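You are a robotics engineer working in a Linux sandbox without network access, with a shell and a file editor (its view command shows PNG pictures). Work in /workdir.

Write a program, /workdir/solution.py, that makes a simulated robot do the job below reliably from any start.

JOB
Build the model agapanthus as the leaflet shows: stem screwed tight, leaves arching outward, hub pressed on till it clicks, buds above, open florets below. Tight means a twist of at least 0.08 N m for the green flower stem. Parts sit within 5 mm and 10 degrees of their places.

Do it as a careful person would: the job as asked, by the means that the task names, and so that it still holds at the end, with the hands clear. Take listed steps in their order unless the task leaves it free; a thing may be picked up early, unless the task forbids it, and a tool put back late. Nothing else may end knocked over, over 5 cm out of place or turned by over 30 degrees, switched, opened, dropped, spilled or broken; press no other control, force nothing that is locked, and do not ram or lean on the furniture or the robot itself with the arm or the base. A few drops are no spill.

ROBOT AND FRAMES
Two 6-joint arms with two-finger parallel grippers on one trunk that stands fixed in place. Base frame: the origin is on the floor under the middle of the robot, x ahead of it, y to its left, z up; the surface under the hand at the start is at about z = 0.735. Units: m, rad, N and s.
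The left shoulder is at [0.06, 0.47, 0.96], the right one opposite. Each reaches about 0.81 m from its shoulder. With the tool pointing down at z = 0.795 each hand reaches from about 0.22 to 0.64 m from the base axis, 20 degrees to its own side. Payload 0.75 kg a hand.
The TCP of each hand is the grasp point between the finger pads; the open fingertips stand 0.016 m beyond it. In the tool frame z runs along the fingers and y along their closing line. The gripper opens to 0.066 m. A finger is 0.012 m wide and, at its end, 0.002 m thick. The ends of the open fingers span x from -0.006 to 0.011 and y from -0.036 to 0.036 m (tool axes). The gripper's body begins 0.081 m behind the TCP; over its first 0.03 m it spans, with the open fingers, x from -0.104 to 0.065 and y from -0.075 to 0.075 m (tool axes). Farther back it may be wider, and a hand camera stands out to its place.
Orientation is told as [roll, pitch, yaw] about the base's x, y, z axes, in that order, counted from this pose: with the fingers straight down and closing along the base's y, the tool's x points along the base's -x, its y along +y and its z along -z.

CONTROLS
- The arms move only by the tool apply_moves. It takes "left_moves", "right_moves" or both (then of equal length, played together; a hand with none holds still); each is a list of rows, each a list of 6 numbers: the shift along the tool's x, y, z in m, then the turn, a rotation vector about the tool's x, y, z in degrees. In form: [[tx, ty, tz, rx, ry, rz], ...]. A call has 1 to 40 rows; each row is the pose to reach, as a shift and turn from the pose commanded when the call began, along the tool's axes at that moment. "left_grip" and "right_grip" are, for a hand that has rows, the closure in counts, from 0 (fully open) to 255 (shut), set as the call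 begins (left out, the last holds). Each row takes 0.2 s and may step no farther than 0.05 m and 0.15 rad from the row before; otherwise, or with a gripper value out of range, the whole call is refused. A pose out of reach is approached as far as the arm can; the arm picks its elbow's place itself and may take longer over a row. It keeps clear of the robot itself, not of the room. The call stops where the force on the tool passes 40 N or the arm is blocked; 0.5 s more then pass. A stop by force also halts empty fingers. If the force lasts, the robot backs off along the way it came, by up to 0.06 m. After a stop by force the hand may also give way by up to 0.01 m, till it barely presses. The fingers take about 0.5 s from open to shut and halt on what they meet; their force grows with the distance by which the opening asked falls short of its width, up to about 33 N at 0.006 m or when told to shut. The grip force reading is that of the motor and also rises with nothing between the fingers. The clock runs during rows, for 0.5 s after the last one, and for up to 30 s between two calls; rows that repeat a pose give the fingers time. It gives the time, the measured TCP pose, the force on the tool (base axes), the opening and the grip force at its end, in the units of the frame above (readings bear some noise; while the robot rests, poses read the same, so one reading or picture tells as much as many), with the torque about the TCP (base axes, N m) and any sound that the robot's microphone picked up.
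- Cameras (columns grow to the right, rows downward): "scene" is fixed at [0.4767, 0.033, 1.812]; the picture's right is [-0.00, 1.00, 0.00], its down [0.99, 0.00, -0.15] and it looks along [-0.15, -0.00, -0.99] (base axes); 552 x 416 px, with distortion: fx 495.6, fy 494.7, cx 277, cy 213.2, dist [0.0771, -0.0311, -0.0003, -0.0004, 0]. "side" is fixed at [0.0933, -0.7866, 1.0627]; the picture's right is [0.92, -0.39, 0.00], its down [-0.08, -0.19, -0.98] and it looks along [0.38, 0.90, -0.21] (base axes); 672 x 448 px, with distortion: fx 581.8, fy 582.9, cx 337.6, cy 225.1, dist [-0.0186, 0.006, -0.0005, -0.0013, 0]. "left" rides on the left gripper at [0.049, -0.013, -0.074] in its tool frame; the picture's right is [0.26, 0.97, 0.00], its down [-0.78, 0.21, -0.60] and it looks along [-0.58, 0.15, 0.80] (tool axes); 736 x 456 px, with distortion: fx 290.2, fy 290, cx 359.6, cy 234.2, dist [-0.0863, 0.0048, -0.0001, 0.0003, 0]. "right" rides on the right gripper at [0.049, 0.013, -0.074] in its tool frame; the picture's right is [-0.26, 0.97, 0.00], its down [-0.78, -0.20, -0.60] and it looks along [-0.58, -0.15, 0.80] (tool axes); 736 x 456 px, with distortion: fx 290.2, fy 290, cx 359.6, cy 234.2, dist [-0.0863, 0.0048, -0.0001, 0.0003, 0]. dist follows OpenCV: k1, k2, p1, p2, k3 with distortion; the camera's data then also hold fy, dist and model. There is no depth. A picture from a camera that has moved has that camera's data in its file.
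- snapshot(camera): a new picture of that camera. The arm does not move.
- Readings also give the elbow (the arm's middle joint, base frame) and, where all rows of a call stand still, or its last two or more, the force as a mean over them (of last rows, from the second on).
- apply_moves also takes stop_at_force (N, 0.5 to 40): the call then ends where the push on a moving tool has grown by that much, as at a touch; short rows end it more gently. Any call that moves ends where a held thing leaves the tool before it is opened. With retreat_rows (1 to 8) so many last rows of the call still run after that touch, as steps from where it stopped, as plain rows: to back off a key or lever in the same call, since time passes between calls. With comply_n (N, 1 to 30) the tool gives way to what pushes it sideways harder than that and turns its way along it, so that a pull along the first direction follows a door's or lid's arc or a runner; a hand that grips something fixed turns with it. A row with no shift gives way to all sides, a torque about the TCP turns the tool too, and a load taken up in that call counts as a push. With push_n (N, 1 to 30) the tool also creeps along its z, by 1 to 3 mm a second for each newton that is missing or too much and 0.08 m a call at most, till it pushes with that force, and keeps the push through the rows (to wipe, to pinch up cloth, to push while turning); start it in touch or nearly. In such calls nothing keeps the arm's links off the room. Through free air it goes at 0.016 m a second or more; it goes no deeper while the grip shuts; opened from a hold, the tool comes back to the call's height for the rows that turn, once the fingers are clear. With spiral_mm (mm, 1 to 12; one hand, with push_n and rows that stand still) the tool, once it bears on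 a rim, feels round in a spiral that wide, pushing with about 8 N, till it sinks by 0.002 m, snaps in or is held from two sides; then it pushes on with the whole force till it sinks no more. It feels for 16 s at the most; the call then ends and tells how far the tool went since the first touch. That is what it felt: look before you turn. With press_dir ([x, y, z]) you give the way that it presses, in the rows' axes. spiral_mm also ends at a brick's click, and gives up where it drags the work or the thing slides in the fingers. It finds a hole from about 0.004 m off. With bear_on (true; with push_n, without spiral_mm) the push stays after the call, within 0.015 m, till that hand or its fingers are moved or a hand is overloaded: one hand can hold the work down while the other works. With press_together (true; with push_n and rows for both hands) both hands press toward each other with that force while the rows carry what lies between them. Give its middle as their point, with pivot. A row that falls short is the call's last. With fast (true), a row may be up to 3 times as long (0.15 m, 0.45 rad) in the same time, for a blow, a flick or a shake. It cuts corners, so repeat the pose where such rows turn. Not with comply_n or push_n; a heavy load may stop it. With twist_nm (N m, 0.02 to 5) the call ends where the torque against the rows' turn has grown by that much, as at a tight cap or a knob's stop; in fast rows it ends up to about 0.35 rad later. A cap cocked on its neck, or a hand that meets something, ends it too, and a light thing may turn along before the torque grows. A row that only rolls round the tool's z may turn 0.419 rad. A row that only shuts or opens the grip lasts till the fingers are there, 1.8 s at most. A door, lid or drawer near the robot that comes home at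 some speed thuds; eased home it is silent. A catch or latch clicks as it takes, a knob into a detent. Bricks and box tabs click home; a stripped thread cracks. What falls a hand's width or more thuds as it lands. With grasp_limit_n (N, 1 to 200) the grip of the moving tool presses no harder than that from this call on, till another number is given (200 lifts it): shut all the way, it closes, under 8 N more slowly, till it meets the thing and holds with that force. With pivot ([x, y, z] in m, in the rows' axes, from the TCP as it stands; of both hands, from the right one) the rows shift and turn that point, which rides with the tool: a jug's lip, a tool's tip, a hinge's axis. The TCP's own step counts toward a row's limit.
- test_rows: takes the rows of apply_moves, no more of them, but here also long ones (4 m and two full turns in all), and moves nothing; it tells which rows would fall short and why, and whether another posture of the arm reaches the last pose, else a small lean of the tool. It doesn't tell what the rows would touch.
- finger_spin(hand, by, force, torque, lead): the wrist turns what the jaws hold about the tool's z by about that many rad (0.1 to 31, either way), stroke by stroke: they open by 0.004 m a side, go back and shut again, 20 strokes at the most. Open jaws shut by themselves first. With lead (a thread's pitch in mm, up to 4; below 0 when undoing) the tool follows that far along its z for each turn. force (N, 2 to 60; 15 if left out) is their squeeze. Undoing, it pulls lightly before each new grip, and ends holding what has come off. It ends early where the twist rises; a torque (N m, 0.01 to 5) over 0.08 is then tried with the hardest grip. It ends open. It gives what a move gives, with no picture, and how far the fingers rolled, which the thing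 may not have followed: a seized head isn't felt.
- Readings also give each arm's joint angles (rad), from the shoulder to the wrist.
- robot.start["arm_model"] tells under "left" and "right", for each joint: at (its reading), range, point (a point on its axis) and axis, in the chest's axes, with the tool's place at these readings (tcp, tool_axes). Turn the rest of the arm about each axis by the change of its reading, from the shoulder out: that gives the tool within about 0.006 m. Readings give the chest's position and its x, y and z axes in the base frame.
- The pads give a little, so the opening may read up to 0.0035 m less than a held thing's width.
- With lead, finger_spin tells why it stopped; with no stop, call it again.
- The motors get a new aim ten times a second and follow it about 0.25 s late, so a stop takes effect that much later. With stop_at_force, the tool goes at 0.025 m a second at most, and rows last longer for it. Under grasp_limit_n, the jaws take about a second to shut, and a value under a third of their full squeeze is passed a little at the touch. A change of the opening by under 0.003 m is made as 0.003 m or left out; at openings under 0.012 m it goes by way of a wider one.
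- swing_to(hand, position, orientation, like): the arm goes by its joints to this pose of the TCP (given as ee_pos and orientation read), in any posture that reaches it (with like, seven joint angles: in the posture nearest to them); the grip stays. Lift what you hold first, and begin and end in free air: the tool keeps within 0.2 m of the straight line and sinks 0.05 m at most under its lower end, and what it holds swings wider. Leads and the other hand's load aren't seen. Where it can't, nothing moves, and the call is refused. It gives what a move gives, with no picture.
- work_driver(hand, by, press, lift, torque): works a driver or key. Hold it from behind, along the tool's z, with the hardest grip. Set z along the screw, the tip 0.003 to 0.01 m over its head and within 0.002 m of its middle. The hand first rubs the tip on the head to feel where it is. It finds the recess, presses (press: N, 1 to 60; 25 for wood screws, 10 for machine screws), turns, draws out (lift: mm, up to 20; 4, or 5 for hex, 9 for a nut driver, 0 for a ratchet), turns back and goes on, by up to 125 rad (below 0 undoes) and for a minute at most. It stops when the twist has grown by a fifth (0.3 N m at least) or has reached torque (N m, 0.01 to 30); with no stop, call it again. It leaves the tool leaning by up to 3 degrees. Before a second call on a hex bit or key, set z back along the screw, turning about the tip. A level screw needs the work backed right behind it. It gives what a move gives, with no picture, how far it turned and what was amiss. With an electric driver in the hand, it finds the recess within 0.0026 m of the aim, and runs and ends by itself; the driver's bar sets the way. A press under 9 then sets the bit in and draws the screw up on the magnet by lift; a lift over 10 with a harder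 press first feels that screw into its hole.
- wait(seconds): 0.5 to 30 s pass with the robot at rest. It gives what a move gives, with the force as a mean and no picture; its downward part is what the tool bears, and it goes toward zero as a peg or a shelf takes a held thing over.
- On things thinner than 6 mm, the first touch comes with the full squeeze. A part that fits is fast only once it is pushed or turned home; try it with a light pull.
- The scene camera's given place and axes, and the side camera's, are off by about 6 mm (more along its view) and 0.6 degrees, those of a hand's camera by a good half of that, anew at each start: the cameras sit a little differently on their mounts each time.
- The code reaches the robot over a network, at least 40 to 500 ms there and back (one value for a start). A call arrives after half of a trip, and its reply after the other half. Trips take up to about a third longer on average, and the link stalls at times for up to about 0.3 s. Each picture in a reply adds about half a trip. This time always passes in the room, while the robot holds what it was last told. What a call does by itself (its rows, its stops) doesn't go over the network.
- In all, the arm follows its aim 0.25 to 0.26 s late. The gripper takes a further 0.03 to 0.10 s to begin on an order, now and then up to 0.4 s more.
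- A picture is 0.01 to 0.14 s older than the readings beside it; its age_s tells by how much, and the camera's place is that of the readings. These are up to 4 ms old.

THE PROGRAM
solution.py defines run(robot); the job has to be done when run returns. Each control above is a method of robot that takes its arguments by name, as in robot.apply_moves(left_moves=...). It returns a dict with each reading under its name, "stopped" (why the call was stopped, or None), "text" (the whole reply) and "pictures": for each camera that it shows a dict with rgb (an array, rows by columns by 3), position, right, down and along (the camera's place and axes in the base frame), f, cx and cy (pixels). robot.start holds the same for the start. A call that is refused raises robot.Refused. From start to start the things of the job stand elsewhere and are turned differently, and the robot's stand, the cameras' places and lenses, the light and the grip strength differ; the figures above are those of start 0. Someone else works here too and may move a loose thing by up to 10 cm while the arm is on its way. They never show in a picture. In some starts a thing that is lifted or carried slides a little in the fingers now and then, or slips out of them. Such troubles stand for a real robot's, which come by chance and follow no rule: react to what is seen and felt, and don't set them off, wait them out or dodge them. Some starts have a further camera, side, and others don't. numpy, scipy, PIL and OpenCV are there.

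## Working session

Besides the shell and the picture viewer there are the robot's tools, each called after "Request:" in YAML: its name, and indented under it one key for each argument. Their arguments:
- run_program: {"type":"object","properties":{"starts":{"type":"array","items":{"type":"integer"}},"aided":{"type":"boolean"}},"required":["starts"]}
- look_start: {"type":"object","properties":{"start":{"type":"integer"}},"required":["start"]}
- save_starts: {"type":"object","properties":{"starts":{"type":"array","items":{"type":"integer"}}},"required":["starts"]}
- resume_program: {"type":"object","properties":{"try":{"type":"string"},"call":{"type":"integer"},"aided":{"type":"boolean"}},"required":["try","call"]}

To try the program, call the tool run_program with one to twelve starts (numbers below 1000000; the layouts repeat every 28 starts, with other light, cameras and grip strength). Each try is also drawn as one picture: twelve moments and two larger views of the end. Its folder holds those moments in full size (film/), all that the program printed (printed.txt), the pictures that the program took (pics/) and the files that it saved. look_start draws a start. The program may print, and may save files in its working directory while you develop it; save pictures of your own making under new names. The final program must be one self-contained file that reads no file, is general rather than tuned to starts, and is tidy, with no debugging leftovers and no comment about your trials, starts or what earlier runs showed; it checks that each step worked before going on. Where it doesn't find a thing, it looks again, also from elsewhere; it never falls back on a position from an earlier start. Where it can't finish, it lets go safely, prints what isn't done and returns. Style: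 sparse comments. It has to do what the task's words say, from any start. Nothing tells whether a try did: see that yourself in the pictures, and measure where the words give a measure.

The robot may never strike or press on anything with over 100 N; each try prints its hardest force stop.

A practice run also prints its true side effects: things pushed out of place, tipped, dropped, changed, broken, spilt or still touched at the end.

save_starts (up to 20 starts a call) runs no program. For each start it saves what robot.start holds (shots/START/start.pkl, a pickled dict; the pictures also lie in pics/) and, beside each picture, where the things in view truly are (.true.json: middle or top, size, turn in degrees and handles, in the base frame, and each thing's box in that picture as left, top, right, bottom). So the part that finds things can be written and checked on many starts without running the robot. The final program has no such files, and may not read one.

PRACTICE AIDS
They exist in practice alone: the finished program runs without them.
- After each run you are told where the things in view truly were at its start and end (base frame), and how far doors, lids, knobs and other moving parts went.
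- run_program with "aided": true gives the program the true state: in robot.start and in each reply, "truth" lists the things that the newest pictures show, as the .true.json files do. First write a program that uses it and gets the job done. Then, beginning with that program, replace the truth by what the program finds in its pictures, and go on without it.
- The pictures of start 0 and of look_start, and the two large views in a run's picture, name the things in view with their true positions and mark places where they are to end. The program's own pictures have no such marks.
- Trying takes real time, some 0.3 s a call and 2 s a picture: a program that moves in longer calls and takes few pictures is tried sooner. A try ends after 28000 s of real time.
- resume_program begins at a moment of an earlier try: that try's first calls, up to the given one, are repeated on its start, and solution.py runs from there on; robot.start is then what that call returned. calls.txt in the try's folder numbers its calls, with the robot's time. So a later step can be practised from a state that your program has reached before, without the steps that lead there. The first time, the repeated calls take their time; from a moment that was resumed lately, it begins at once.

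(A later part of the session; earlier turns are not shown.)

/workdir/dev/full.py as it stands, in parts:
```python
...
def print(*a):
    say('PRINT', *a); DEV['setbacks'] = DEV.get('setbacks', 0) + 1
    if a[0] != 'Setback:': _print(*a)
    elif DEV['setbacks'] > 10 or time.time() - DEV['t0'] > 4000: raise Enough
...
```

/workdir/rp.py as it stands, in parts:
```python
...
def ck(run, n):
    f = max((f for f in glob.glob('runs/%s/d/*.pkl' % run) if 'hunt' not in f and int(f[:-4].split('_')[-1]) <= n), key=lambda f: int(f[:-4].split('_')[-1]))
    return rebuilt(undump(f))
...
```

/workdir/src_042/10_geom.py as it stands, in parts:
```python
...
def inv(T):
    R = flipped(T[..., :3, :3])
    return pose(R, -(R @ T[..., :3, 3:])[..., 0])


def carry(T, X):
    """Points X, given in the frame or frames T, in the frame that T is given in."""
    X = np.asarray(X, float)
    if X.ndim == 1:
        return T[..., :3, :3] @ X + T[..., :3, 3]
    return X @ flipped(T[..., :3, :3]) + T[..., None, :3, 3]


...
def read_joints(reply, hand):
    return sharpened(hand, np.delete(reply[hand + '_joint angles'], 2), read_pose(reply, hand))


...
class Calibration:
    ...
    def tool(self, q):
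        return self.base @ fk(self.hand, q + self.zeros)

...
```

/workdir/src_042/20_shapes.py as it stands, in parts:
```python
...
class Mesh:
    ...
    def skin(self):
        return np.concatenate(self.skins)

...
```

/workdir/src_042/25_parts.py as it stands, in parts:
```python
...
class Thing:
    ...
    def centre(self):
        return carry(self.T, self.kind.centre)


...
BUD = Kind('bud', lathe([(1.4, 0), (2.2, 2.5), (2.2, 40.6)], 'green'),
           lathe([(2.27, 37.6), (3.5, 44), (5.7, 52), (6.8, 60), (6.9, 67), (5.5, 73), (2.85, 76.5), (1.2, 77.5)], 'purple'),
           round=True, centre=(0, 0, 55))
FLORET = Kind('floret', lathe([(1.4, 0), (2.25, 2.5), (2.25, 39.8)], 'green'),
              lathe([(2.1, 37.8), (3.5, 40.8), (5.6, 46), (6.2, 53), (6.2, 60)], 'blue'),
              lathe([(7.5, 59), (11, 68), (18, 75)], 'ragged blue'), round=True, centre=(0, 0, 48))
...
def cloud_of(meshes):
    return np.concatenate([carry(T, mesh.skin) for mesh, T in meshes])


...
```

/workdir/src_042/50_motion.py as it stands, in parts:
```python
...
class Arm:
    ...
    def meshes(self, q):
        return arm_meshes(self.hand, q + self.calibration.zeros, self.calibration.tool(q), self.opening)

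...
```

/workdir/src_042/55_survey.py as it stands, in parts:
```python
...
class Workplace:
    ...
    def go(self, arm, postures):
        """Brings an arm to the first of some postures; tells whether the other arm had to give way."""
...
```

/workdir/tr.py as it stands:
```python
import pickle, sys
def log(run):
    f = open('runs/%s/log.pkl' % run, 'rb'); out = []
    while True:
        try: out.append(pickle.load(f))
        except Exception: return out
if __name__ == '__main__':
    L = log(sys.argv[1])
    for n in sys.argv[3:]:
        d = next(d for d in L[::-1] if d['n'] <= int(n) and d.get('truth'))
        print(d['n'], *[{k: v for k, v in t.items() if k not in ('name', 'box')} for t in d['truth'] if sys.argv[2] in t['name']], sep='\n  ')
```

```bash
cd /workdir
cat > t75.py <<'EOF'
# gaps between both arms and the seated flowers over calls
from rp import *
run, lo, hi = sys.argv[1], int(sys.argv[2]), int(sys.argv[3]); L = {d['n']: d for d in log(run)}
b = ck(run, lo); fl = [t for t in b.plinth.stack if t.kind in (FLORET, BUD)]
for n in range(lo, hi + 1):
    d = L[n]; out = []
    if 'left_ee_pos' in d:
        for hand, a in b.arms.items():
            q = read_joints(d, hand); T = a.calibration.tool(q); a.opening = d[hand + '_opening']; X = cloud_of(a.meshes(q)); tree = cKDTree(X)
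            for t in fl:
                g, k = tree.query(carry(t.T, t.mesh.skin))
                if g.min() < 0.012: out.append('%s %s%s %.1f tool%s part%s' % (hand[0], t.kind.name[0], (t.centre[:2] * 1e3).round(), g.min() * 1e3, (carry(inv(T), X[k[g.argmin()]]) * 1e3).round(), (t.mesh.skin[g.argmin()] * 1e3).round()))
    print(n, d['call'][:5], *['%.1f,%.1f,%.1f/%d' % (*(np.array(t['centre']) * 1e3), t['tilt']) for t in d['truth'] if 'floret' in t['name'] and abs(t['centre'][0] - float(sys.argv[4])) < 0.02 and abs(t['centre'][1] - float(sys.argv[5])) < 0.03], *out)
EOF
python t75.py 042_start69 1268 1298 0.415 0.047
```

```text
1268 apply 415.0,47.0,959.0/67
1269 apply 415.0,47.0,959.0/67
1270 apply 415.0,47.0,959.0/67
1271 snaps 415.0,47.0,959.0/67
1272 apply 415.0,47.0,959.0/67
1273 apply 415.0,47.0,959.0/67
1274 snaps 415.0,47.0,959.0/67
1275 snaps 415.0,47.0,959.0/67
1276 snaps 415.0,47.0,959.0/67
1277 snaps 415.0,47.0,959.0/67
1278 apply 415.0,47.0,959.0/67
1279 snaps 415.0,47.0,959.0/67
1280 snaps 415.0,47.0,959.0/67
1281 apply 415.0,47.0,959.0/67
1282 apply 415.0,47.0,959.0/67
1283 apply 415.0,47.0,959.0/67
1284 apply 415.0,47.0,959.0/67
1285 apply 415.0,47.0,959.0/67
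1286 apply 415.0,47.0,959.0/67
1287 snaps 415.0,47.0,959.0/67
1288 snaps 415.0,47.0,959.0/67
1289 apply 415.0,47.0,959.0/67
1290 apply 415.0,47.0,959.0/67
1291 snaps 415.0,47.0,959.0/67
1292 snaps 415.0,47.0,959.0/67
1293 apply 415.0,47.0,958.0/69
1294 snaps 415.0,47.0,958.0/69
1295 snaps 415.0,47.0,958.0/69
1296 apply 398.0,71.0,785.0/78
1297 snaps 398.0,71.0,785.0/78
1298 snaps 398.0,71.0,785.0/78
```

```bash
cd /workdir; ls; wc -l src/*; cat build.py; cat ed.py
```

```text
base.py
build.py
cal13.pkl
dev
dry.py
e_.py
ed.py
fin.py
fitkin.py
fits.py
hit.py
ins.py
kin.py
last.py
ld.py
mem.txt
mock.py
mont.py
mv.py
o1.txt
o2.txt
o_49.txt
o_50.txt
o_52.txt
o_54.txt
off.py
p1.py
par_new.pkl
pc.py
pics
plot.py
probe_common.py
rp.py
runs
sfit.py
sfm.py
shapes0.py
shots
solution.py
src
src_031
src_033
src_034
src_035
src_036
src_039
src_040
src_041
src_042
st.py
start0
sv.py
sv.sh
syn.py
t1.py
t10.py
t11.py
t12.py
t13.py
t14.py
t15.py
t16.py
t17.py
t18.py
t19.py
t2.py
t20.py
t21.py
t22.py
t23.py
t24.py
t25.py
t26.py
t3.py
t30.py
t31.py
t32.py
t33.py
t34.py
t35.py
t36.py
t37.py
t38.py
t39.py
t4.py
t40.py
t41.py
t42.py
t43.py
t44.py
t45.py
t46.py
t47.py
t48.py
t49.py
t5.py
t50.py
t51.py
t52.py
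t53.py
t54.py
t55.py
t56.py
t57.py
t58.py
t59.py
t6.py
t60.py
t61.py
t62.py
t63.py
t64.py
t65.py
t66.py
t67.py
t68.py
t69.py
t7.py
t70.py
t71.py
t72.py
t73.py
t74.py
t75.py
t8.py
t9.py
tab.py
tl.py
top.py
tr.py
v
   232 src/10_geom.py
   113 src/20_shapes.py
   148 src/25_parts.py
   262 src/30_views.py
   161 src/35_fit.py
   228 src/37_find.py
   150 src/40_plan.py
   112 src/45_grips.py
   200 src/50_motion.py
   232 src/55_survey.py
   116 src/58_planner.py
   373 src/60_handle.py
   282 src/70_task.py
  2609 total
import sys, glob
names = [a for a in sys.argv[1:] if '/' not in a]; res = [a for a in sys.argv[1:] if '/' in a]
files = sorted(glob.glob('/workdir/src/*.py')) + ['/workdir/dev/%s.py' % n for n in names]
open('/workdir/solution.py', 'w').write(''.join(open(f).read() for f in files) + ('RESUME = %r\n' % (res[0] if res else None) if names else ''))
compile(open('/workdir/solution.py').read(), 'solution.py', 'exec')
def sub(path, *pairs):
    s = open(path).read()
    for a, b in zip(pairs[::2], pairs[1::2]):
        assert s.count(a) == 1, (s.count(a), a)
        s = s.replace(a, b)
    open(path, 'w').write(s)
def between(path, a, b, new):
    s = open(path).read(); assert s.count(a) == 1, (s.count(a), a)
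    i = s.index(a); j = s.index(b, i + 1) if b else len(s)
    open(path, 'w').write(s[:i] + new + s[j:])
```

```bash
cd /workdir; cat src/55_survey.py
```

```text
# ------------------------------------------------------------------ survey

KIT = {BOARD: 1, RACK: 1, PLINTH: 1, STEM: 1, LEAF: 4, BUD: 6, HUB: 1, FLORET: 5}
STANDS = (BOARD, RACK, PLINTH)
HOMES = {STEM: (RACK, RACK_PEGS), LEAF: (RACK, RACK_SLOTS), BUD: (BOARD, BOARD_HOLES)}
PARKED = np.array([-0.15, -0.35, 1.75, 0, 1.35, 0])
PARKED_WITH_LOAD = np.array([0.45, 0.2, 1.35, 0, 1.35, 0])


class Workplace:
    """What is known about the things on the table, and the looking that keeps it up to date."""

    def __init__(self, body):
        self.body, self.rig, self.arms, self.rng = body, body.rig, body.arms, body.rng
        self.things, self.lost, self.to_wall = [], [], 0.115

    def all(self, kind):
        return [thing for thing in self.things if thing.kind is kind]

    def one(self, kind):
        if not self.all(kind):
            raise Failure('the %s was not found' % kind.name)
        return self.all(kind)[0]

    def missing(self):
        return [kind for kind, count in KIT.items() if len(self.all(kind)) < count]

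    def forget(self, thing):
        self.things = [other for other in self.things if other not in thing.stack]
        self.lost.append(thing)

    def add(self, found):
        """Takes note of a thing, which may be one that was lost. The wall lies behind it."""
        thing = min((thing for thing in self.lost if thing.kind is found.kind), key=lambda t: norm(t.centre - found.centre), default=found)
        if thing is not found:
            self.lost.remove(thing)
            turn = heading(thing.T) - heading(found.T)
            thing.move(found.T @ spin(turn - wrap(turn, np.pi / 2)) if thing.kind is PLINTH else found.T)
        self.things += thing.stack
        self.to_wall = max(self.to_wall, carry(inv(self.one(BENCH).T) @ thing.T, thing.mesh.skin)[:, 0].max())

    def room(self, arm=None, without=(), more=()):
        """The obstacles; for an arm, with the other arm among them. What is unknown is given a wide berth."""
        clouds = [carry(thing.T, thing.mesh.skin) for thing in self.things if not thing.holder and thing not in without]
        if arm is not None:
            clouds.append(arm.other.cloud())
        if self.all(BENCH):
            clouds.append(carry(self.one(BENCH).T, WALL.skin + self.to_wall * EX))
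        else:
            clouds.append(WALL.skin + [max(0.58, *(each.cloud()[:, 0].max() + 0.015 for each in self.arms.values())), 0, TABLE])
        floor = TABLE
        if not (self.all(PLINTH) and self.all(RACK)):
            floor = max([TABLE + 0.17] + [cloud_of(standing(thing.stack))[:, 2].max() for thing in self.lost])
        return Room(clouds + list(more), floor)

    def park(self, arm):
        goal = PARKED_WITH_LOAD if arm.load else PARKED
        if distance(arm.q, goal) > 0.03:
            arm.travel(goal, self.room(arm))

    def go(self, arm, postures):
        """Brings an arm to the first of some postures; tells whether the other arm had to give way."""
        postures = np.atleast_2d(postures)
        if Room([arm.other.cloud()], 0).arm_clearance(arm.calibration, postures, arm.balls()).min() > 0.012:
            with suppress(Blocked):
                arm.travel(postures[0], self.room(arm))
                return False
        self.park(arm.other)
        arm.travel(postures[0], self.room(arm))
        return True

    def aim_camera(self, arm, points, distances, lowest, others, room, blockers, across=None):
        """Brings an arm's camera to where it sees some points, from another side than some other camera poses do."""
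        middle = points.mean(0)
        sides = np.array([T[:3, 3] for T in others if norm(T[:3, 3] - middle) < distances[1] + 0.03] + [middle - EZ]) - middle
        q, cameras = viewpoints(arm.calibration, middle, distances, self.rng, 3000, lowest)
        sight = carry(inv(arm.calibration.camera(arm.q)), middle)
        if abs(sight[0]) < 0.4 * sight[2] and abs(sight[1] / sight[2] + 0.3) < 0.2:
            q, cameras = np.r_[q, [arm.q]], np.r_[cameras, [arm.calibration.camera(arm.q)]]
        rays, way = cameras[:, :3, 3] - middle, distance(q, arm.q)
        costs = 6 * norm(rays, axis=1) + 2 * ramp(angle(rays[:, None], sides).min(1), 0.8, 0) + 0.5 * way + 0.2 * (way > 0)
        if across is not None:
            costs += 0.8 / (0.25 + np.abs(unit(rays) @ across))
        ranking, some = np.argsort(costs + 9 * (arm.calibration.tool(q)[:, 2, 3] < TABLE + 0.08) * bool(self.missing())), []
        for batch in np.array_split(ranking, 1 + len(ranking) // 100):
            if len(some) < 50 and len(batch):
                some += list(batch[room.arm_clearance(arm.calibration, q[batch], hand_balls(OPEN)) > 0.022])
        if not some:
            raise Blocked('the %s hand finds no place to look from' % arm.hand)
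        backdrop = standing(thing for thing in self.things if thing.kind in (STEM, LEAF, BUD, FLORET))
        unclear = [4 * hidden(eye, points, blockers + hand_meshes(tool, OPEN)[:2]).mean() + hidden(eye, 2 * points - eye, backdrop).mean()
                   for eye, tool in zip(cameras[some, :3, 3], arm.calibration.tool(q[some]))]
        goal = q[some[np.argmin(costs[some] + unclear)]]
        if distance(goal, arm.q) > 0:
            self.go(arm, goal)
        arm.grip(OPEN)

    def peek(self, arm, target, distances, lowest, others=()):
        """A picture of the target, or none if it can't be had."""
        points = target + grid((-0.015, 0.015), (-0.015, 0.015), (0.01,))
        try:
            self.aim_camera(arm, points, distances, lowest, others, self.room(arm), standing(self.things) + arm.other.meshes(arm.other.q))
        except Blocked:
            return []
        return self.body.look(arm.hand)

    def close_ups(self, target, count, earlier=(), distances=(0.2, 0.32), lowest=0.45):
        views = []
        for arm in sorted(self.arms.values(), key=lambda arm: norm(shoulder(arm.hand) - target)):
            for _ in range(0 if arm.load else count - len(views)):
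                views += self.peek(arm, target, distances, lowest, [view.T for view in (*earlier, *views)])
        return views

    def tour(self, arm, targets, distances, count, lowest):
        """Pictures of the targets from postures that differ widely."""
        room = self.room(arm)
        q, _ = viewpoints(arm.calibration, targets, distances, self.rng, 4000, lowest)
        q = q[(np.abs(q[:, 3]) < 1.7) & (np.abs(q[:, 5]) < 2.3)][:300]
        q = q[room.arm_clearance(arm.calibration, q, arm.balls()) >= HORIZON - 1e-3]
        stops, views = list(q[spread_out(q * [3, 3, 3, 1, 2, 0.7], count)]) if len(q) else [], []
        while stops:
            with suppress(Failure):
                arm.travel(stops.pop(np.argmin(distance(np.array(stops), arm.q))), room)
                views += self.body.look(arm.hand)
        return views

    def calibrate(self):
        """Learns the arms' errors from pictures of the leaflet and the table; returns those pictures."""
        views, untied = [], set(HANDS)
        for arm in self.arms.values():
            self.park(arm)
        for _ in range(3):
            for hand, arm in self.arms.items():
                tour = self.tour(arm, [0.62, 0.05, TABLE + 0.1], (0.24, 0.45), 8, 0.3)
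                if hand in untied and len(tour) > 4 and fit_mount(self.rig, hand, tour):
                    untied.remove(hand)
                views += tour
                for x, y in ((0.45, 0.08), (0.58, 0.4), (0.35, 0.38)):
                    views += self.peek(arm, np.array([x, 0.07 - SIDE[hand] * y, TABLE]), (0.28, 0.36), 0.8, [arm.calibration.camera(arm.q)])
                self.park(arm)
            for view in views:
                view.refresh()
            landmarks = Landmarks(views)
            fitting = landmarks.adjust(self.rig)
            if all(sum(n >= 25 for n, view in zip(fitting, views) if view.name == hand) >= 6 for hand in HANDS):
                bench = find_bench(landmarks.points)
                if bench and not untied:
                    self.rig.keep()
                    self.things.append(bench)
                    return views
        raise Failure('the arms could not be calibrated')

    def confirm(self, thing, views, least, spread=LOOSE, reaches=(10, 5, 3, 2)):
        """Whether the views show a thing about where it was; if so, its pose is brought up to date."""
        before = thing.T
        if settle(self.rig, thing, views, self.things, STANDING if thing.kind in STANDS else spread, reaches) > least:
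            return True
        thing.move(before)
        return False

    def search(self, views):
        """Adds whatever is missing and shows in the views."""
        for ghost in [Thing(thing.kind, thing.T) for thing in self.lost]:
            if self.confirm(ghost, views, 0.6) and plausible(ghost, self.things):
                self.add(ghost)
        for kind in STANDS:
            if kind in self.missing() and (stand := find_stand(self.rig, kind, views, self.things)):
                self.add(stand)
        if not self.all(PLINTH):
            return
        for kind, (home, places) in HOMES.items():
            if kind in self.missing() and self.all(home):
                for part in find_at(self.rig, kind, self.one(home).T @ places, views, self.things)[:KIT[kind] - len(self.all(kind))]:
                    self.add(part)
        for kind in (FLORET, BUD, HUB, STEM, LEAF):
            while kind in self.missing() and (part := find_part(self.rig, kind, views, self.things, self.rng)):
                self.add(part)

    def leads(self, views):
        """Places worth a closer look: odd patches of colour, where things went missing, and what the views leave out."""
        colours = Colours(views, self.things)
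        for hue in dict.fromkeys(kind.hue for kind in self.missing() if kind not in STANDS and self.all(PLINTH)):
            yield from itertools.islice(colours.seeds(hue), 3)
        for thing in self.lost:
            yield np.r_[thing.centre[:2], TABLE + 0.01]
        spots = grid(np.arange(-0.34, 0.1, 0.02), np.arange(-0.47, 0.48, 0.02), (0.012,))
        spots = carry(self.one(BENCH).T, spots[(spots[:, 0] < -0.01) | (np.abs(spots[:, 1]) > 0.22)])
        stands = standing(thing for thing in self.things if thing.kind in STANDS)
        spots[hidden(np.array([0.45, 0, 9]), spots, stands), 2] += 0.035
        seen = sum(view.at(view.free, view.project(spots)) * ~hidden(view.T[:3, 3], spots, standing(self.things))
                   * (norm(spots - view.T[:3, 3], axis=1) < 0.42) for view in views)
        blind = spots[seen <= seen.min() + 1]
        yield from blind[np.argsort(-cKDTree(blind).query_ball_point(blind, 0.09, return_length=True))]

    def hunt(self, views):
        """Looks from ever new places for what is missing."""
        visited = [np.zeros(3)]
        self.search(views)
        while self.missing() and len(visited) < 14:
            visited.append(next((lead for lead in self.leads(views) if norm(visited - lead, axis=1).min() > 0.05), visited[-1]))
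            distances = (0.32, 0.45) if set(STANDS) & set(self.missing()) else (0.2, 0.32)
            views = views + self.close_ups(visited[-1], 2, views, distances)
            self.search(views)

    def review(self, doubted=()):
        """Looks again at everything around things that are lost or in doubt, and then for what is missing."""
        for arm in self.arms.values():
            with suppress(Blocked):
                self.park(arm)
        views, spots = self.body.look(*self.body.fixed), []
        for thing in [*doubted, *self.lost]:
            if all(norm(thing.centre[:2] - spot) > 0.1 for spot in spots):
                spots.append(thing.centre[:2])
                views += self.close_ups(np.r_[spots[-1], TABLE + 0.03], 3, distances=(0.3, 0.42), lowest=0.65)
        riders = [rider for thing in self.things for rider in thing.riders]
        for thing in self.things[1:]:
            if not thing.holder and thing not in riders and any(norm(thing.centre[:2] - spot) < 0.15 for spot in spots):
                if not self.confirm(thing, views, 0.5):
                    self.forget(thing)
        self.hunt(views)

    def survey(self):
        views = self.calibrate() + self.body.look(*self.body.fixed)
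        fit(self.rig, {self.one(BENCH): STANDING * [1, 1, 0.05, 0.3, 3, 1]}, views[::-2], [], (24, 12, 6, 4))
        self.things += filter(None, (find_stand(self.rig, kind, views, self.things) for kind in STANDS))
        fit(self.rig, dict.fromkeys(self.things[1:], STANDING), views, self.things, (4, 2), learn=True)
        self.rig.keep()
        for view in views:
            view.refresh()
        self.hunt(views)
```

```bash
cd /workdir; cat src/58_planner.py
```

```text
# ---------------------------------------------------------------- planning

Meeting = namedtuple('Meeting', 'giver posture grip')
HANDOVER, DEAREST = 2.0, 16.0


def key_of(grip):
    return grip.tool.tobytes(), grip.opening


def at_home(thing):
    return thing.kind in HOMES and thing.T[2, 2] > 0.98


def way_out(thing):
    return thing.T[:3, 2] if thing.T[2, 3] > TABLE + 0.15 else EZ


class Planner:
    """Works out by which hands and grips a part can get to its seat."""

    def __init__(self, place):
        self.place, self.arms = place, place.arms
        spots = carry(place.one(BENCH).T, place.rng.uniform([-0.27, -0.36, 0.07], [-0.07, 0.3, 0.42], (30000, 3)))
        tools = pose(Rotation.random(len(spots), place.rng).as_matrix(), spots)
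        self.in_the_air, self.pairings, self.tried = {}, {}, Counter()
        for arm in self.arms.values():
            q, costs = effort(arm.calibration, tools[:, None] @ APPROACH[::2])
            good = (costs < 0.7) & (norm(spots - shoulder(OTHER[arm.hand]), axis=1) < 0.78)
            self.in_the_air[arm] = tools[good], q[good], costs[good] + 3 * (spots[good, 2] - TABLE)

    def takings(self, thing, grips=None, ways=(), along=(), more=()):
        """The visits by which a free hand gets hold of a thing, best first. Unless grips are given, it is to be lifted."""
        room = self.place.room(without=[thing, *along], more=more)
        if grips is None:
            grips = GRIPS[thing.kind] + ([] if at_home(thing) else PICKING_GRIPS[thing.kind])
            ways = np.outer((0.02, 0.04), way_out(thing))
        visits = [Visit(arm, room, grip, turned(thing.T, thing.kind), np.reshape(ways, (-1, 3)))
                  for arm in self.arms.values() if not arm.load for grip in grips]
        for visit in visits:
            visit.cost += self.tried[thing, visit.arm, key_of(visit.pattern)]
        return sorted((visit for visit in visits if np.isfinite(visit.cost)), key=lambda visit: visit.cost + visit.grip.dislike)

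    def taking(self, thing, grips=None, ways=()):
        for visit in self.takings(thing, grips, ways):
            return visit
        raise Blocked('no hand gets at the %s' % thing.kind.name)

    def partners(self, kind, held):
        """The grips that leave room for a hand that holds a part, each with its tool poses and how tight these are."""
        if key_of(held) not in self.pairings:
            hand = Room([cloud_of(hand_meshes(T, held.opening)) for T in APPROACH] + [cloud_of(hand_meshes(np.eye(4), held.width))], -1)
            self.pairings[key_of(held)] = partners = []
            for grip in GRIPS[kind]:
                tools = turned(np.eye(4), kind)[::2] @ grip.tool
                gaps = hand.clearance(inv(held.tool) @ tools[:, None] @ APPROACH, hand_balls(grip.opening)).min(1) - 0.003
                if gaps.max() > 0:
                    partners.append((grip, tools[gaps > 0], tightness(gaps[gaps > 0])))
        return self.pairings[key_of(held)]

    def meeting(self, giver, room, kind, held, grip, tools, crowding):
        """Where the other hand can take over what the giver holds, or None."""
        taker, balls = giver.other, hand_balls(grip.opening)
        offered, postures, costs = self.in_the_air[giver]
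        some = np.nonzero(room.tree.query(offered[:, :3, 3], distance_upper_bound=0.07)[0] > 0.06)[0][:8000 // len(tools)]
        runs, totals = effort(taker.calibration, (offered[some, None] @ inv(held.tool) @ tools)[:, :, None] @ APPROACH[::2])
        totals += costs[some, None] + crowding
        loaded = np.r_[hand_balls(held.opening), load_balls(kind, inv(held.tool))]
        for i, j in zip(*np.unravel_index(np.argsort(totals, None)[:min(80, np.isfinite(totals).sum())], totals.shape)):
            posture = postures[some[i]]
            if (room.arm_clearance(giver.calibration, posture, loaded).min() > 0.015
                    and room.arm_clearance(taker.calibration, runs[i, j], balls).min() > 0.015
                    and Room([cloud_of(giver.meshes(q)[3:]) for q in posture]).arm_clearance(taker.calibration, runs[i, j], balls).min() > 0.015):
                return Meeting(giver, posture[-1], grip._replace(tool=tools[j]))
        return None

    def plan(self, things, seat):
        """Finds the cheapest chain of holds by which one of the things gets to a seat.

        Returns that thing and the chain's first step, a Visit or a Meeting; or else two Nones.
        """
        room = self.place.room(without=things if len(things) == 1 else ())
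        ways = np.outer((seat.depth / 2, seat.depth + HOVER), seat.T[:3, 2])
        placings, reached, queue, numbers = {}, set(), [], itertools.count()

        def placing(arm, grip):
            if (arm, key_of(grip)) not in placings:
                placings[arm, key_of(grip)] = Visit(arm, room, grip, seat.poses, ways)
            return placings[arm, key_of(grip)]

        def offer(cost, arm, grip, *rest):
            to_come = min(placing(arm, grip).cost if grip.inserts else np.inf, HANDOVER + easiest)
            heapq.heappush(queue, (cost + to_come, next(numbers), cost, arm, grip, *rest))

        easiest = min(placing(arm, grip).cost + grip.dislike for arm in self.arms.values() for grip in GRIPS[seat.kind] if grip.inserts)
        for thing in things:
            if thing.holder:
                offer(0, self.arms[thing.holder], self.arms[thing.holder].hold._replace(tool=inv(thing.T)), thing, None, None)
            for visit in () if thing.holder else self.takings(thing):
                offer(visit.cost + visit.grip.dislike, visit.arm, visit.pattern, thing, visit, None)
        best = DEAREST, None, None
        while queue and queue[0][0] < best[0]:
            cost, arm, grip, thing, first, passing = heapq.heappop(queue)[2:]
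            if (arm, key_of(grip)) in reached:
                continue
            meeting = passing and self.meeting(arm.other, room, seat.kind, *passing)
            if meeting or not passing:
                reached.add((arm, key_of(grip)))
                if grip.inserts and cost + placing(arm, grip).cost < best[0]:
                    best = cost + placing(arm, grip).cost, thing, first or meeting or placing(arm, grip)
                for partner, tools, crowding in self.partners(seat.kind, grip) if cost + HANDOVER + easiest < best[0] else ():
                    offer(cost + HANDOVER + partner.dislike + crowding.min(), arm.other, partner,
                          thing, first or meeting, (grip, partner, tools, crowding))
        return best[1:]
```

```bash
cd /workdir; cat src/60_handle.py
```

```text
# ---------------------------------------------------------------- handling

AT_REST = np.array([0.03, 0.03, 0.03, 0.002, 0.002, 0.0005])
UPRIGHT = np.array([0.002, 0.002, 0.03, 0.002, 0.002, 0.0005])
IN_HAND = np.array([0.03, 0.15, 0.03, 0.005, 0.001, 0.005])
SEATED = np.array([0.04, 0.04, 0.04, 0.0005, 0.0005, 0.0005])
TOPS = {BENCH: ((-0.325, -0.45, 0), (0, 0.45, 0)), BOARD: ((-0.095, -0.125, 0.0246), (0.095, 0.125, 0.0246))}


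class Seat:
    """Where a part belongs: its equally good poses on its base, how deep it goes in, how much of that takes force,
    and how far it can lean there."""

    def __init__(self, kind, base, poses, depth, tight=0.0, play=0.0):
        self.name, self.kind, self.base, self.depth, self.tight, self.play = kind.name, kind, base, depth, tight, play
        self.local = turned(poses, kind)
        self.part, self.lookouts = None, []

    @property
    def poses(self):
        return self.base.T @ self.local

    @property
    def T(self):
        return self.base.T @ self.local[0]

    def offset(self, T):
        """How far a part at the pose T is from home: aside, along the axis, and turned."""
        local = inv(self.poses) @ T
        turn = angle(local[0, :3, 2], EZ) if self.kind.round else norm(rotvec(local[:, :3, :3]), axis=1).min()
        return norm(local[0, :2, 3]), local[0, 2, 3], turn

    def rests(self):
        """The poses that a loosely fitting part may lean into."""
        leans = self.play * np.r_[axis_rot(2, np.radians(np.arange(0, 360, 20)))[..., 0], [0 * EX]]
        poses = self.T @ shift(self.depth / 2 * EZ) @ pose(rot(leans)) @ shift(-self.depth / 2 * EZ)
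        heights = carry(poses, self.kind.centre)[:, 2]
        return poses[heights < heights.min() + (0.001 if np.ptp(heights) < 0.001 else 0.0002)]

    def holds(self, thing):
        aside, height, turn = self.offset(thing.T)
        return aside < 0.003 and -0.004 < height < self.tight + 0.003 and turn < (0.155 if self.play else 0.21)

    def fill(self, thing):
        self.part = thing
        self.base.riders += (thing,)

    def vacate(self):
        self.base.riders = tuple(rider for rider in self.base.riders if rider is not self.part)
        self.part = None


class Handler:
    """Takes parts up and brings them to their seats, under the eyes of both hands."""

    def __init__(self, place):
        self.place, self.body, self.rig, self.arms, self.rng = place, place.body, place.rig, place.arms, place.rng
        self.planner = Planner(place)

    def where(self, thing):
        return self.arms[thing.holder].tool @ thing.T if thing.holder else thing.T

    def fit(self, spreads, views, reaches):
        """Fits things to views, the last of which shows the arms as they stand."""
        flowers = [rider for thing in spreads if thing.kind is HUB for rider in thing.riders]
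        outlines = fit(self.rig, spreads, views, self.place.things, reaches, guides=flowers)
        for arm in self.arms.values():
            arm.correction = views[-1].stations[arm.hand].tool @ inv(arm.calibration.tool(arm.q))
        return outlines

    def measure(self, spreads, views):
        """Brings the poses of things up to date, or tells which of them is gone."""
        for thing in spreads:
            if thing.kind is HUB and not thing.holder and thing.T[2, 2] < 0.9:
                self.find_turn(thing, spreads[thing], views)
        before = {thing: thing.T for thing in self.place.things}
        for reaches in ((10, 5, 3, 2), (28, 14, 7, 4, 2)):
            outlines = self.fit(spreads, views, reaches)
            doubtful = [thing for thing in spreads if agreement(outlines[thing]) < (0.55 if reaches[0] < 20 else 0.4)]
            if not doubtful:
                return
            for thing, T in before.items():
                thing.T = T
            for thing in doubtful:
                if thing.holder and reaches[0] < 20:
                    self.find_load(self.arms[thing.holder], views[-2:])
        raise Lost(doubtful[-1])

    def find_turn(self, hub, spread, views):
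        """Tries several turns of a hub that lies on its side, since its outline fits fairly well at wrong ones, too."""
        start, results = hub.T, [(0.55, hub.T)]
        for hub.T in start @ spin(np.radians([0, 14, -14, 29, -29])):
            results.append((agreement(self.fit({hub: spread}, views, (10, 5, 3, 2))[hub]), hub.T))
            if results[-1][0] > 0.87:
                break
        hub.T = max(results, key=lambda result: result[0])[1]

    def find_load(self, arm, views):
        """Measures how the load lies between the pads, where it may have slid and swung. Tells how well it shows."""
        thing, results = arm.load, []
        if arm.opening < SHUT:
            raise Lost(thing)

        def guesses(starts):
            yield starts[0]
            slips = self.rng.normal(size=(2000, 3)) * [0.005, 0.3, 0.005] * self.rng.uniform(0.1, 2, (2000, 1))
            poses = shift(PAD) @ spin(slips[:, 1], 1) @ shift(slips * [1, 0, 1] - PAD) @ self.rng.choice(starts, 2000)
            colours = Colours(views, [other for other in self.place.things if other is not thing])
            poses = poses[np.argsort(-colours.likeness(thing.kind, views[-1].stations[arm.hand].tool @ poses, views))[:30]]
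            yield from poses[spread_out(carry(poses, thing.mesh.probes[thing.kind.hue]).reshape(30, -1), 6)]

        for thing.T in guesses([thing.T, inv(thing.tool_for(arm.hold))]):
            lines = self.fit({thing: IN_HAND}, views, (24, 12, 6, 3, 2))[thing]
            found, expected = np.sum([line.tally() for line in lines], 0)
            results.append(((found - 0.3 * expected) * (1 if results else 1.3), agreement(lines), thing.T))
            # In a single view, many wrong swings fit as well as the right one.
            if agreement(lines) > (0.5 if len(views) == len(results) == 1 else 0.8):
                break
        _, score, thing.T = max(results, key=lambda result: result[0])
        if score < 0.35:
            thing.T = inv(thing.tool_for(arm.hold))
            raise Lost(thing)
        return score

    def watch(self, arm, mouth, postures, shunned=()):
        """Brings the other hand's camera to where it sees a mouth and what enters it, across the arm's own line of sight."""
        points = carry(mouth, np.r_[grid((-0.007, 0.007), (-0.007, 0.007), (0.001,)), np.outer(np.arange(0.002, 0.04, 0.007), EZ)])
        across = unit(np.cross(mouth[:3, 2], arm.calibration.camera(postures[-1])[:3, 3] - mouth[:3, 3]))
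        self.place.aim_camera(arm.other, points, (0.13, 0.3), 0.35 if mouth[2, 3] < TABLE + 0.1 else 0.0, shunned,
                              self.place.room(more=[arm.cloud(q) for q in postures]),
                              standing(self.place.things) + arm.meshes(postures[-1]), across)

    def narrow(self, arm, opening):
        """Closes an empty hand down to an opening, in a place where nothing gets between its fingers."""
        if opening < arm.opening - 0.001:
            if self.place.room(arm).clearance(arm.tool, hand_balls(*np.arange(opening, arm.opening, 0.008))) < 0.003:
                self.place.park(arm)
            arm.grip(opening)

    def approach(self, arm, thing, grip, views=(), short=0.0):
        """Brings the hand round a thing by sight. If that fails, it backs off."""
        spread = IN_HAND if thing.holder else UPRIGHT if thing.kind is PLINTH else LOOSE if views else AT_REST
        cameras, views = HANDS if thing.holder else [arm.hand], list(views)
        self.narrow(arm, grip.opening)
        postures = arm.calibration.joints(self.where(thing) @ thing.tool_for(grip) @ APPROACH)[0]
        if thing.holder:
            arm.travel(postures[0], self.place.room(arm))
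        else:
            self.place.go(arm, postures)
        arm.grip(grip.opening)
        with self.way_back(arm):
            for back, stride in ((0.015, 0.005), (short, 0.002)):
                views += self.body.look(*cameras)
                self.measure({thing: spread}, views)
                goal = self.where(thing) @ thing.tool_for(grip)
                if thing.holder and Room([cloud_of(arm.other.meshes(arm.other.q))]).clearance(goal, arm.balls()) < 0:
                    raise Failure('the %s has shifted in the hand' % thing.kind.name)
                arm.reach(goal @ shift(-back * EZ), 0.0012, tries=4, stride=stride)

    @contextmanager
    def way_back(self, arm):
        start = arm.tool
        try:
            yield
        except Failure:
            arm.step(start, 0.003)
            raise

    def close(self, arm, thing, grip):
        arm.hold = grip
        arm.grip(0, grasp_limit_n=grip.force)
        if not max(grip.width - 0.007, SHUT) < arm.opening < grip.width + 0.003:
            raise Failure('the fingers missed the %s' % thing.kind.name)

    def bear(self, arm, thing):
        if thing.kind is LEAF:
            thing.squeeze(np.clip((arm.opening + 0.0002) / arm.hold.width, 0.75, 1), arm.hold.tool)
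        thing.T, thing.holder, arm.load = inv(thing.tool_for(arm.hold)), arm.hand, thing

    def release(self, arm, rests=()):
        """Opens and draws back so as to stay clear of everything, also of a load that leans into one of some poses."""
        thing, hold, arm.load, arm.hold = arm.load, arm.hold, None, None
        room, clouds, options = self.place.room(arm), [], []
        if thing:
            thing.T, thing.holder = arm.tool @ thing.T, None
            thing.squeeze(1)
            clouds = [carry(T, thing.mesh.skin) for T in (thing.T, *rests)]
        ways = -unit(grid((-1.2, -0.6, -0.25, 0, 0.25, 0.6, 1.2), (-0.25, 0, 0.25), (1,)))
        runs = arm.tool @ shift(ways[:, None] * np.linspace(0.004, BACKS[0], 7)[:, None])
        part, awkward = Room(clouds, 0), 0.05 * np.minimum(effort(arm.calibration, runs)[1], 30) + 0.1 * angle(ways, -EZ)
        least = max(hold.opening, arm.opening + 0.006 * bool(hold.width))
        for opening in np.arange(least, least + 0.025, 0.006) if hold.width else [least]:
            balls = hand_balls(opening)
            if room.clearance(arm.tool, balls) < min(room.clearance(arm.tool, hand_balls(least)) - 0.0005, 0.003):
                break
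            gaps = np.minimum(room.clearance(runs, balls), part.clearance(runs, balls))
            costs = 3 * (ramp(gaps, 0.008, -0.004) ** 2).mean(1) + awkward + 3 * opening
            options.append((costs.min(), opening, costs.argmin()))
        _, opening, way = min(options)
        arm.grip(opening)
        arm.step(runs[way, -1], 0.004)

    def take(self, thing, visit):
        arm, end_on = visit.arm, thing.T @ shift([-0.2 * EZ, 0.2 * EZ])
        self.planner.tried[thing, arm, key_of(visit.pattern)] += 1
        shunned = [arm.calibration.camera(visit.postures[0]), *end_on]
        views = [] if at_home(thing) else self.place.peek(arm, thing.centre, (0.16, 0.24), 0.45, shunned)
        if views:
            self.measure({thing: AT_REST}, views)
        self.approach(arm, thing, visit.grip, views)
        self.close(arm, thing, visit.grip)
        lifted = shift(0.04 * way_out(thing)) @ arm.tool
        self.bear(arm, thing)
        arm.step(lifted, 0.004)
        self.find_load(arm, self.body.look(arm.hand))

    def hand_over(self, meeting):
        giver, taker, thing = meeting.giver, meeting.giver.other, meeting.giver.load
        self.place.go(giver, meeting.posture)
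        self.approach(taker, thing, meeting.grip)
        self.close(taker, thing, meeting.grip)
        giver.load = None
        self.bear(taker, thing)
        self.release(giver)
        self.find_load(taker, self.body.look(*HANDS))

    def line_up(self, seat, visit):
        """Brings the load over its seat, and the other hand to where it sees both well, from a new side at each try."""
        arm, held = visit.arm, visit.arm.load.T
        for least in (0.62, 0.6, 0.52, 0):
            arm.load.T = held
            self.watch(arm, seat.T @ shift(seat.depth * EZ), visit.postures[::2], seat.lookouts)
            self.measure({seat.base: UPRIGHT}, self.body.look(arm.other.hand))
            if not self.place.go(arm, visit.postures[-1]):
                seat.lookouts.append(arm.other.calibration.camera(arm.other.q))
                if self.find_load(arm, self.body.look(*HANDS)) > least:
                    return
        raise Blocked('the hands are in each other\'s way')

    def sight(self, arm, seat):
        """Measures the load and its seat in both hands' pictures."""
        self.measure({arm.load: IN_HAND, seat.base: UPRIGHT}, self.body.look(*HANDS))
        return seat.offset(self.where(arm.load))

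    def sits(self, seat, thing, views):
        """Whether the views show a part in its seat. If they leave a doubt, closer ones are added to them."""
        for closer in (0, 3):
            views += self.place.close_ups(thing.centre, closer, views, lowest=0.1)
            if seat.play:
                colours, rests = Colours(views[-4:], [other for other in self.place.things if other is not thing]), seat.rests()
                thing.T = rests[colours.likeness(thing.kind, rests, views[-4:]).argmax()]
            if self.place.confirm(thing, views, 0.55, SEATED, (6, 3, 2)) and seat.holds(thing):
                return True
        return False

    def insert(self, seat, visit):
        """Sets the load into the mouth of its seat, lets it down, and checks that it sits there once it is let go."""
        arm, thing = visit.arm, visit.arm.load

        def above(height):
            return seat.poses[visit.choice] @ shift(height * EZ) @ inv(thing.T)

        def enter():
            for gap in (0.007, 0.002, 0.002, 0.002):
                aside, height, _ = self.sight(arm, seat)
                if aside < 0.0007 and height < seat.depth + 0.0035:
                    break
                if self.place.room(arm).clearance(above(seat.tight), hand_balls(arm.opening)) < -0.001:
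                    raise Failure('the %s has shifted in the hand' % thing.kind.name)
                arm.reach(above(seat.depth + gap), gap / 5, thing.T[:3, 3], 6)
            heights = [np.inf, np.inf, seat.depth + 0.001]
            while heights[-1] > seat.tight + 0.0008 and heights[-1] < heights[-3] - 0.0008:
                arm.step(above(max(heights[-1] - 0.005, seat.tight - 0.001)), 0.002)
                aside, height, _ = self.sight(arm, seat)
                if aside > 0.002 + 0.15 * (seat.depth - height):
                    break
                heights.append(height)
            else:
                if height < seat.tight + 0.4 * (seat.depth - seat.tight):
                    return True
            arm.step(shift((seat.depth + 0.007 - height) * seat.T[:3, 2]) @ arm.tool)
            self.find_load(arm, self.body.look(*HANDS))
            return False

        self.line_up(seat, visit)
        with self.way_back(arm):
            if not any(enter() for _ in range(4)):
                raise Failure('the %s does not go into its seat' % seat.name)
        self.release(arm, seat.rests() if seat.play else ())
        if not self.sits(seat, thing, self.body.look(*HANDS)):
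            raise Lost(thing)

    def bring(self, thing, seat, step):
        """Carries out a plan from its first step on, planning anew each time the thing is in a new hold."""
        for _ in range(8):
            if step is None:
                self.watch(arm := self.arms[thing.holder], self.where(thing), [arm.q])
                self.find_load(arm, self.body.look(*HANDS))
                step = self.planner.plan([thing], seat)[1]
            if step is None:
                break
            if not thing.holder:
                self.take(thing, step)
            elif isinstance(step, Meeting):
                self.hand_over(step)
            else:
                return self.insert(seat, step)
            step = self.planner.plan([thing], seat)[1]
        raise Blocked('the %s could not be got into a fitting hold' % seat.name)

    def shove(self, thing):
        """Pushes a part that no grip gets at with the shut fingertips, to where one does. It has to be found again."""
        start, room, options = thing.T, self.place.room(without=[thing]), []
        skin, shut = carry(start, thing.mesh.skin), Grip(shift([-0.003, 0, -0.013]), 0, 0, 200, 0, False)
        itself, proud = Room([skin], 0), skin[skin[:, 2] > skin[:, 2].min() + 0.008]

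        def inset(way):
            low, high = np.array(TOPS[BENCH]) - carry(inv(self.place.one(BENCH).T), thing.centre + way)
            return -max(*low[:2], -high[1])

        for way in axis_rot(2, self.rng.uniform(0, 2 * np.pi, 24))[:, :, 0] * self.rng.uniform(0.02, 0.06, (24, 1)):
            gaps = room.tree.query(proud + np.linspace(0, way, 6)[:, None])[0].min(1)
            line = skin[np.abs(np.cross(unit(way), skin - thing.centre)[:, 2]) < 0.01]
            leans = self.rng.normal(size=(1200, 3)) * self.rng.uniform(0.3, 1.2, (1200, 1)) * [1, 1, 0]
            tips = pose(frame(leans - EZ, self.rng.normal(size=(1200, 3))), self.rng.choice(line, 1200) - 0.008 * unit(way))
            tips = tips[itself.clearance(tips[:, None] @ shut.tool @ APPROACH, hand_balls(0)).min(1) > 0.001]
            if len(tips) and gaps.min() >= min(gaps[0], 0.004) and inset(way) > min(inset(0), 0.02):
                thing.T = shift(way) @ start
                ease = min([visit.cost + visit.grip.dislike for visit in self.planner.takings(thing)] + [8 + 30 * way[0]])
                thing.T = start
                ease += 4 * ramp(inset(way), 0.03, 0)
                options += [(Visit(arm, room, shut, tips, [way / 2, way]), way, ease) for arm in self.arms.values() if not arm.load]
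        options = [option for option in options if np.isfinite(option[0].cost)]
        if options:
            visit, way, _ = min(options, key=lambda option: option[0].cost + option[2])
            grip = shut._replace(tool=inv(start) @ visit.arm.calibration.tool(visit.postures[2]))
            self.place.park(visit.arm.other)
            self.approach(visit.arm, thing, grip)
            visit.arm.hold = grip
            visit.arm.step(shift(way + 0.005 * unit(way)) @ visit.arm.tool)
            self.release(visit.arm)
            self.place.forget(thing)

    def free_spots(self, clear_of):
        """Points on the table and on the board, and how much room within easy reach there is around each."""
        bench, spots, spaces = self.place.one(BENCH), [], []
        for top in [bench, *self.place.all(BOARD)]:
            low, high = np.array(TOPS[top.kind])
            local = self.rng.uniform(low, high, (3000, 3))
            others = cKDTree(np.concatenate([cloud_of(standing(set(self.place.things) - {bench, top})), *clear_of])[:, :2])
            spots.append(carry(top.T, local))
            spaces.append(np.min([others.query(spots[-1][:, :2])[0] - 0.01, *(local - low).T[:2], *(high - local).T[:2],
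                                  0.6 - np.minimum(*(norm((spots[-1] - shoulder(hand))[:, :2], axis=1) for hand in HANDS))], 0))
        return np.concatenate(spots), np.concatenate(spaces)

    def put_down(self, arm, clear_of=()):
        """Lays the load on a free spot, if possible as it would rest there. It has to be found again."""
        thing, room = arm.load, self.place.room(more=clear_of)
        spots, spaces = self.free_spots(clear_of)
        resting = spin(self.rng.uniform(0, 2 * np.pi, 1500)) @ self.rng.choice(thing.kind.rests, 1500)
        anyhow = pose(Rotation.random(1500, self.rng).as_matrix())
        for parts, share in ((resting, 1), (resting, 0.8), (anyhow, 1), (anyhow, 0.6)):
            chosen = self.rng.choice(spots[spaces >= share * min(thing.mesh.radius + 0.005, spaces.max())], len(parts))
            offsets = np.c_[carry(parts, thing.mesh.middle)[:, :2], thing.kind.lowest(parts) - 0.002]
            visit = Visit(arm, room, arm.hold._replace(tool=inv(thing.T)), shift(chosen - offsets) @ parts, [0.03 * EZ])
            if np.isfinite(visit.cost):
                self.place.go(arm, visit.postures[::-1])
                arm.step(arm.calibration.tool(visit.postures[-2]))
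                self.release(arm)
                return self.place.forget(thing)
        raise Blocked('there is no place to put the %s down' % thing.kind.name)
```

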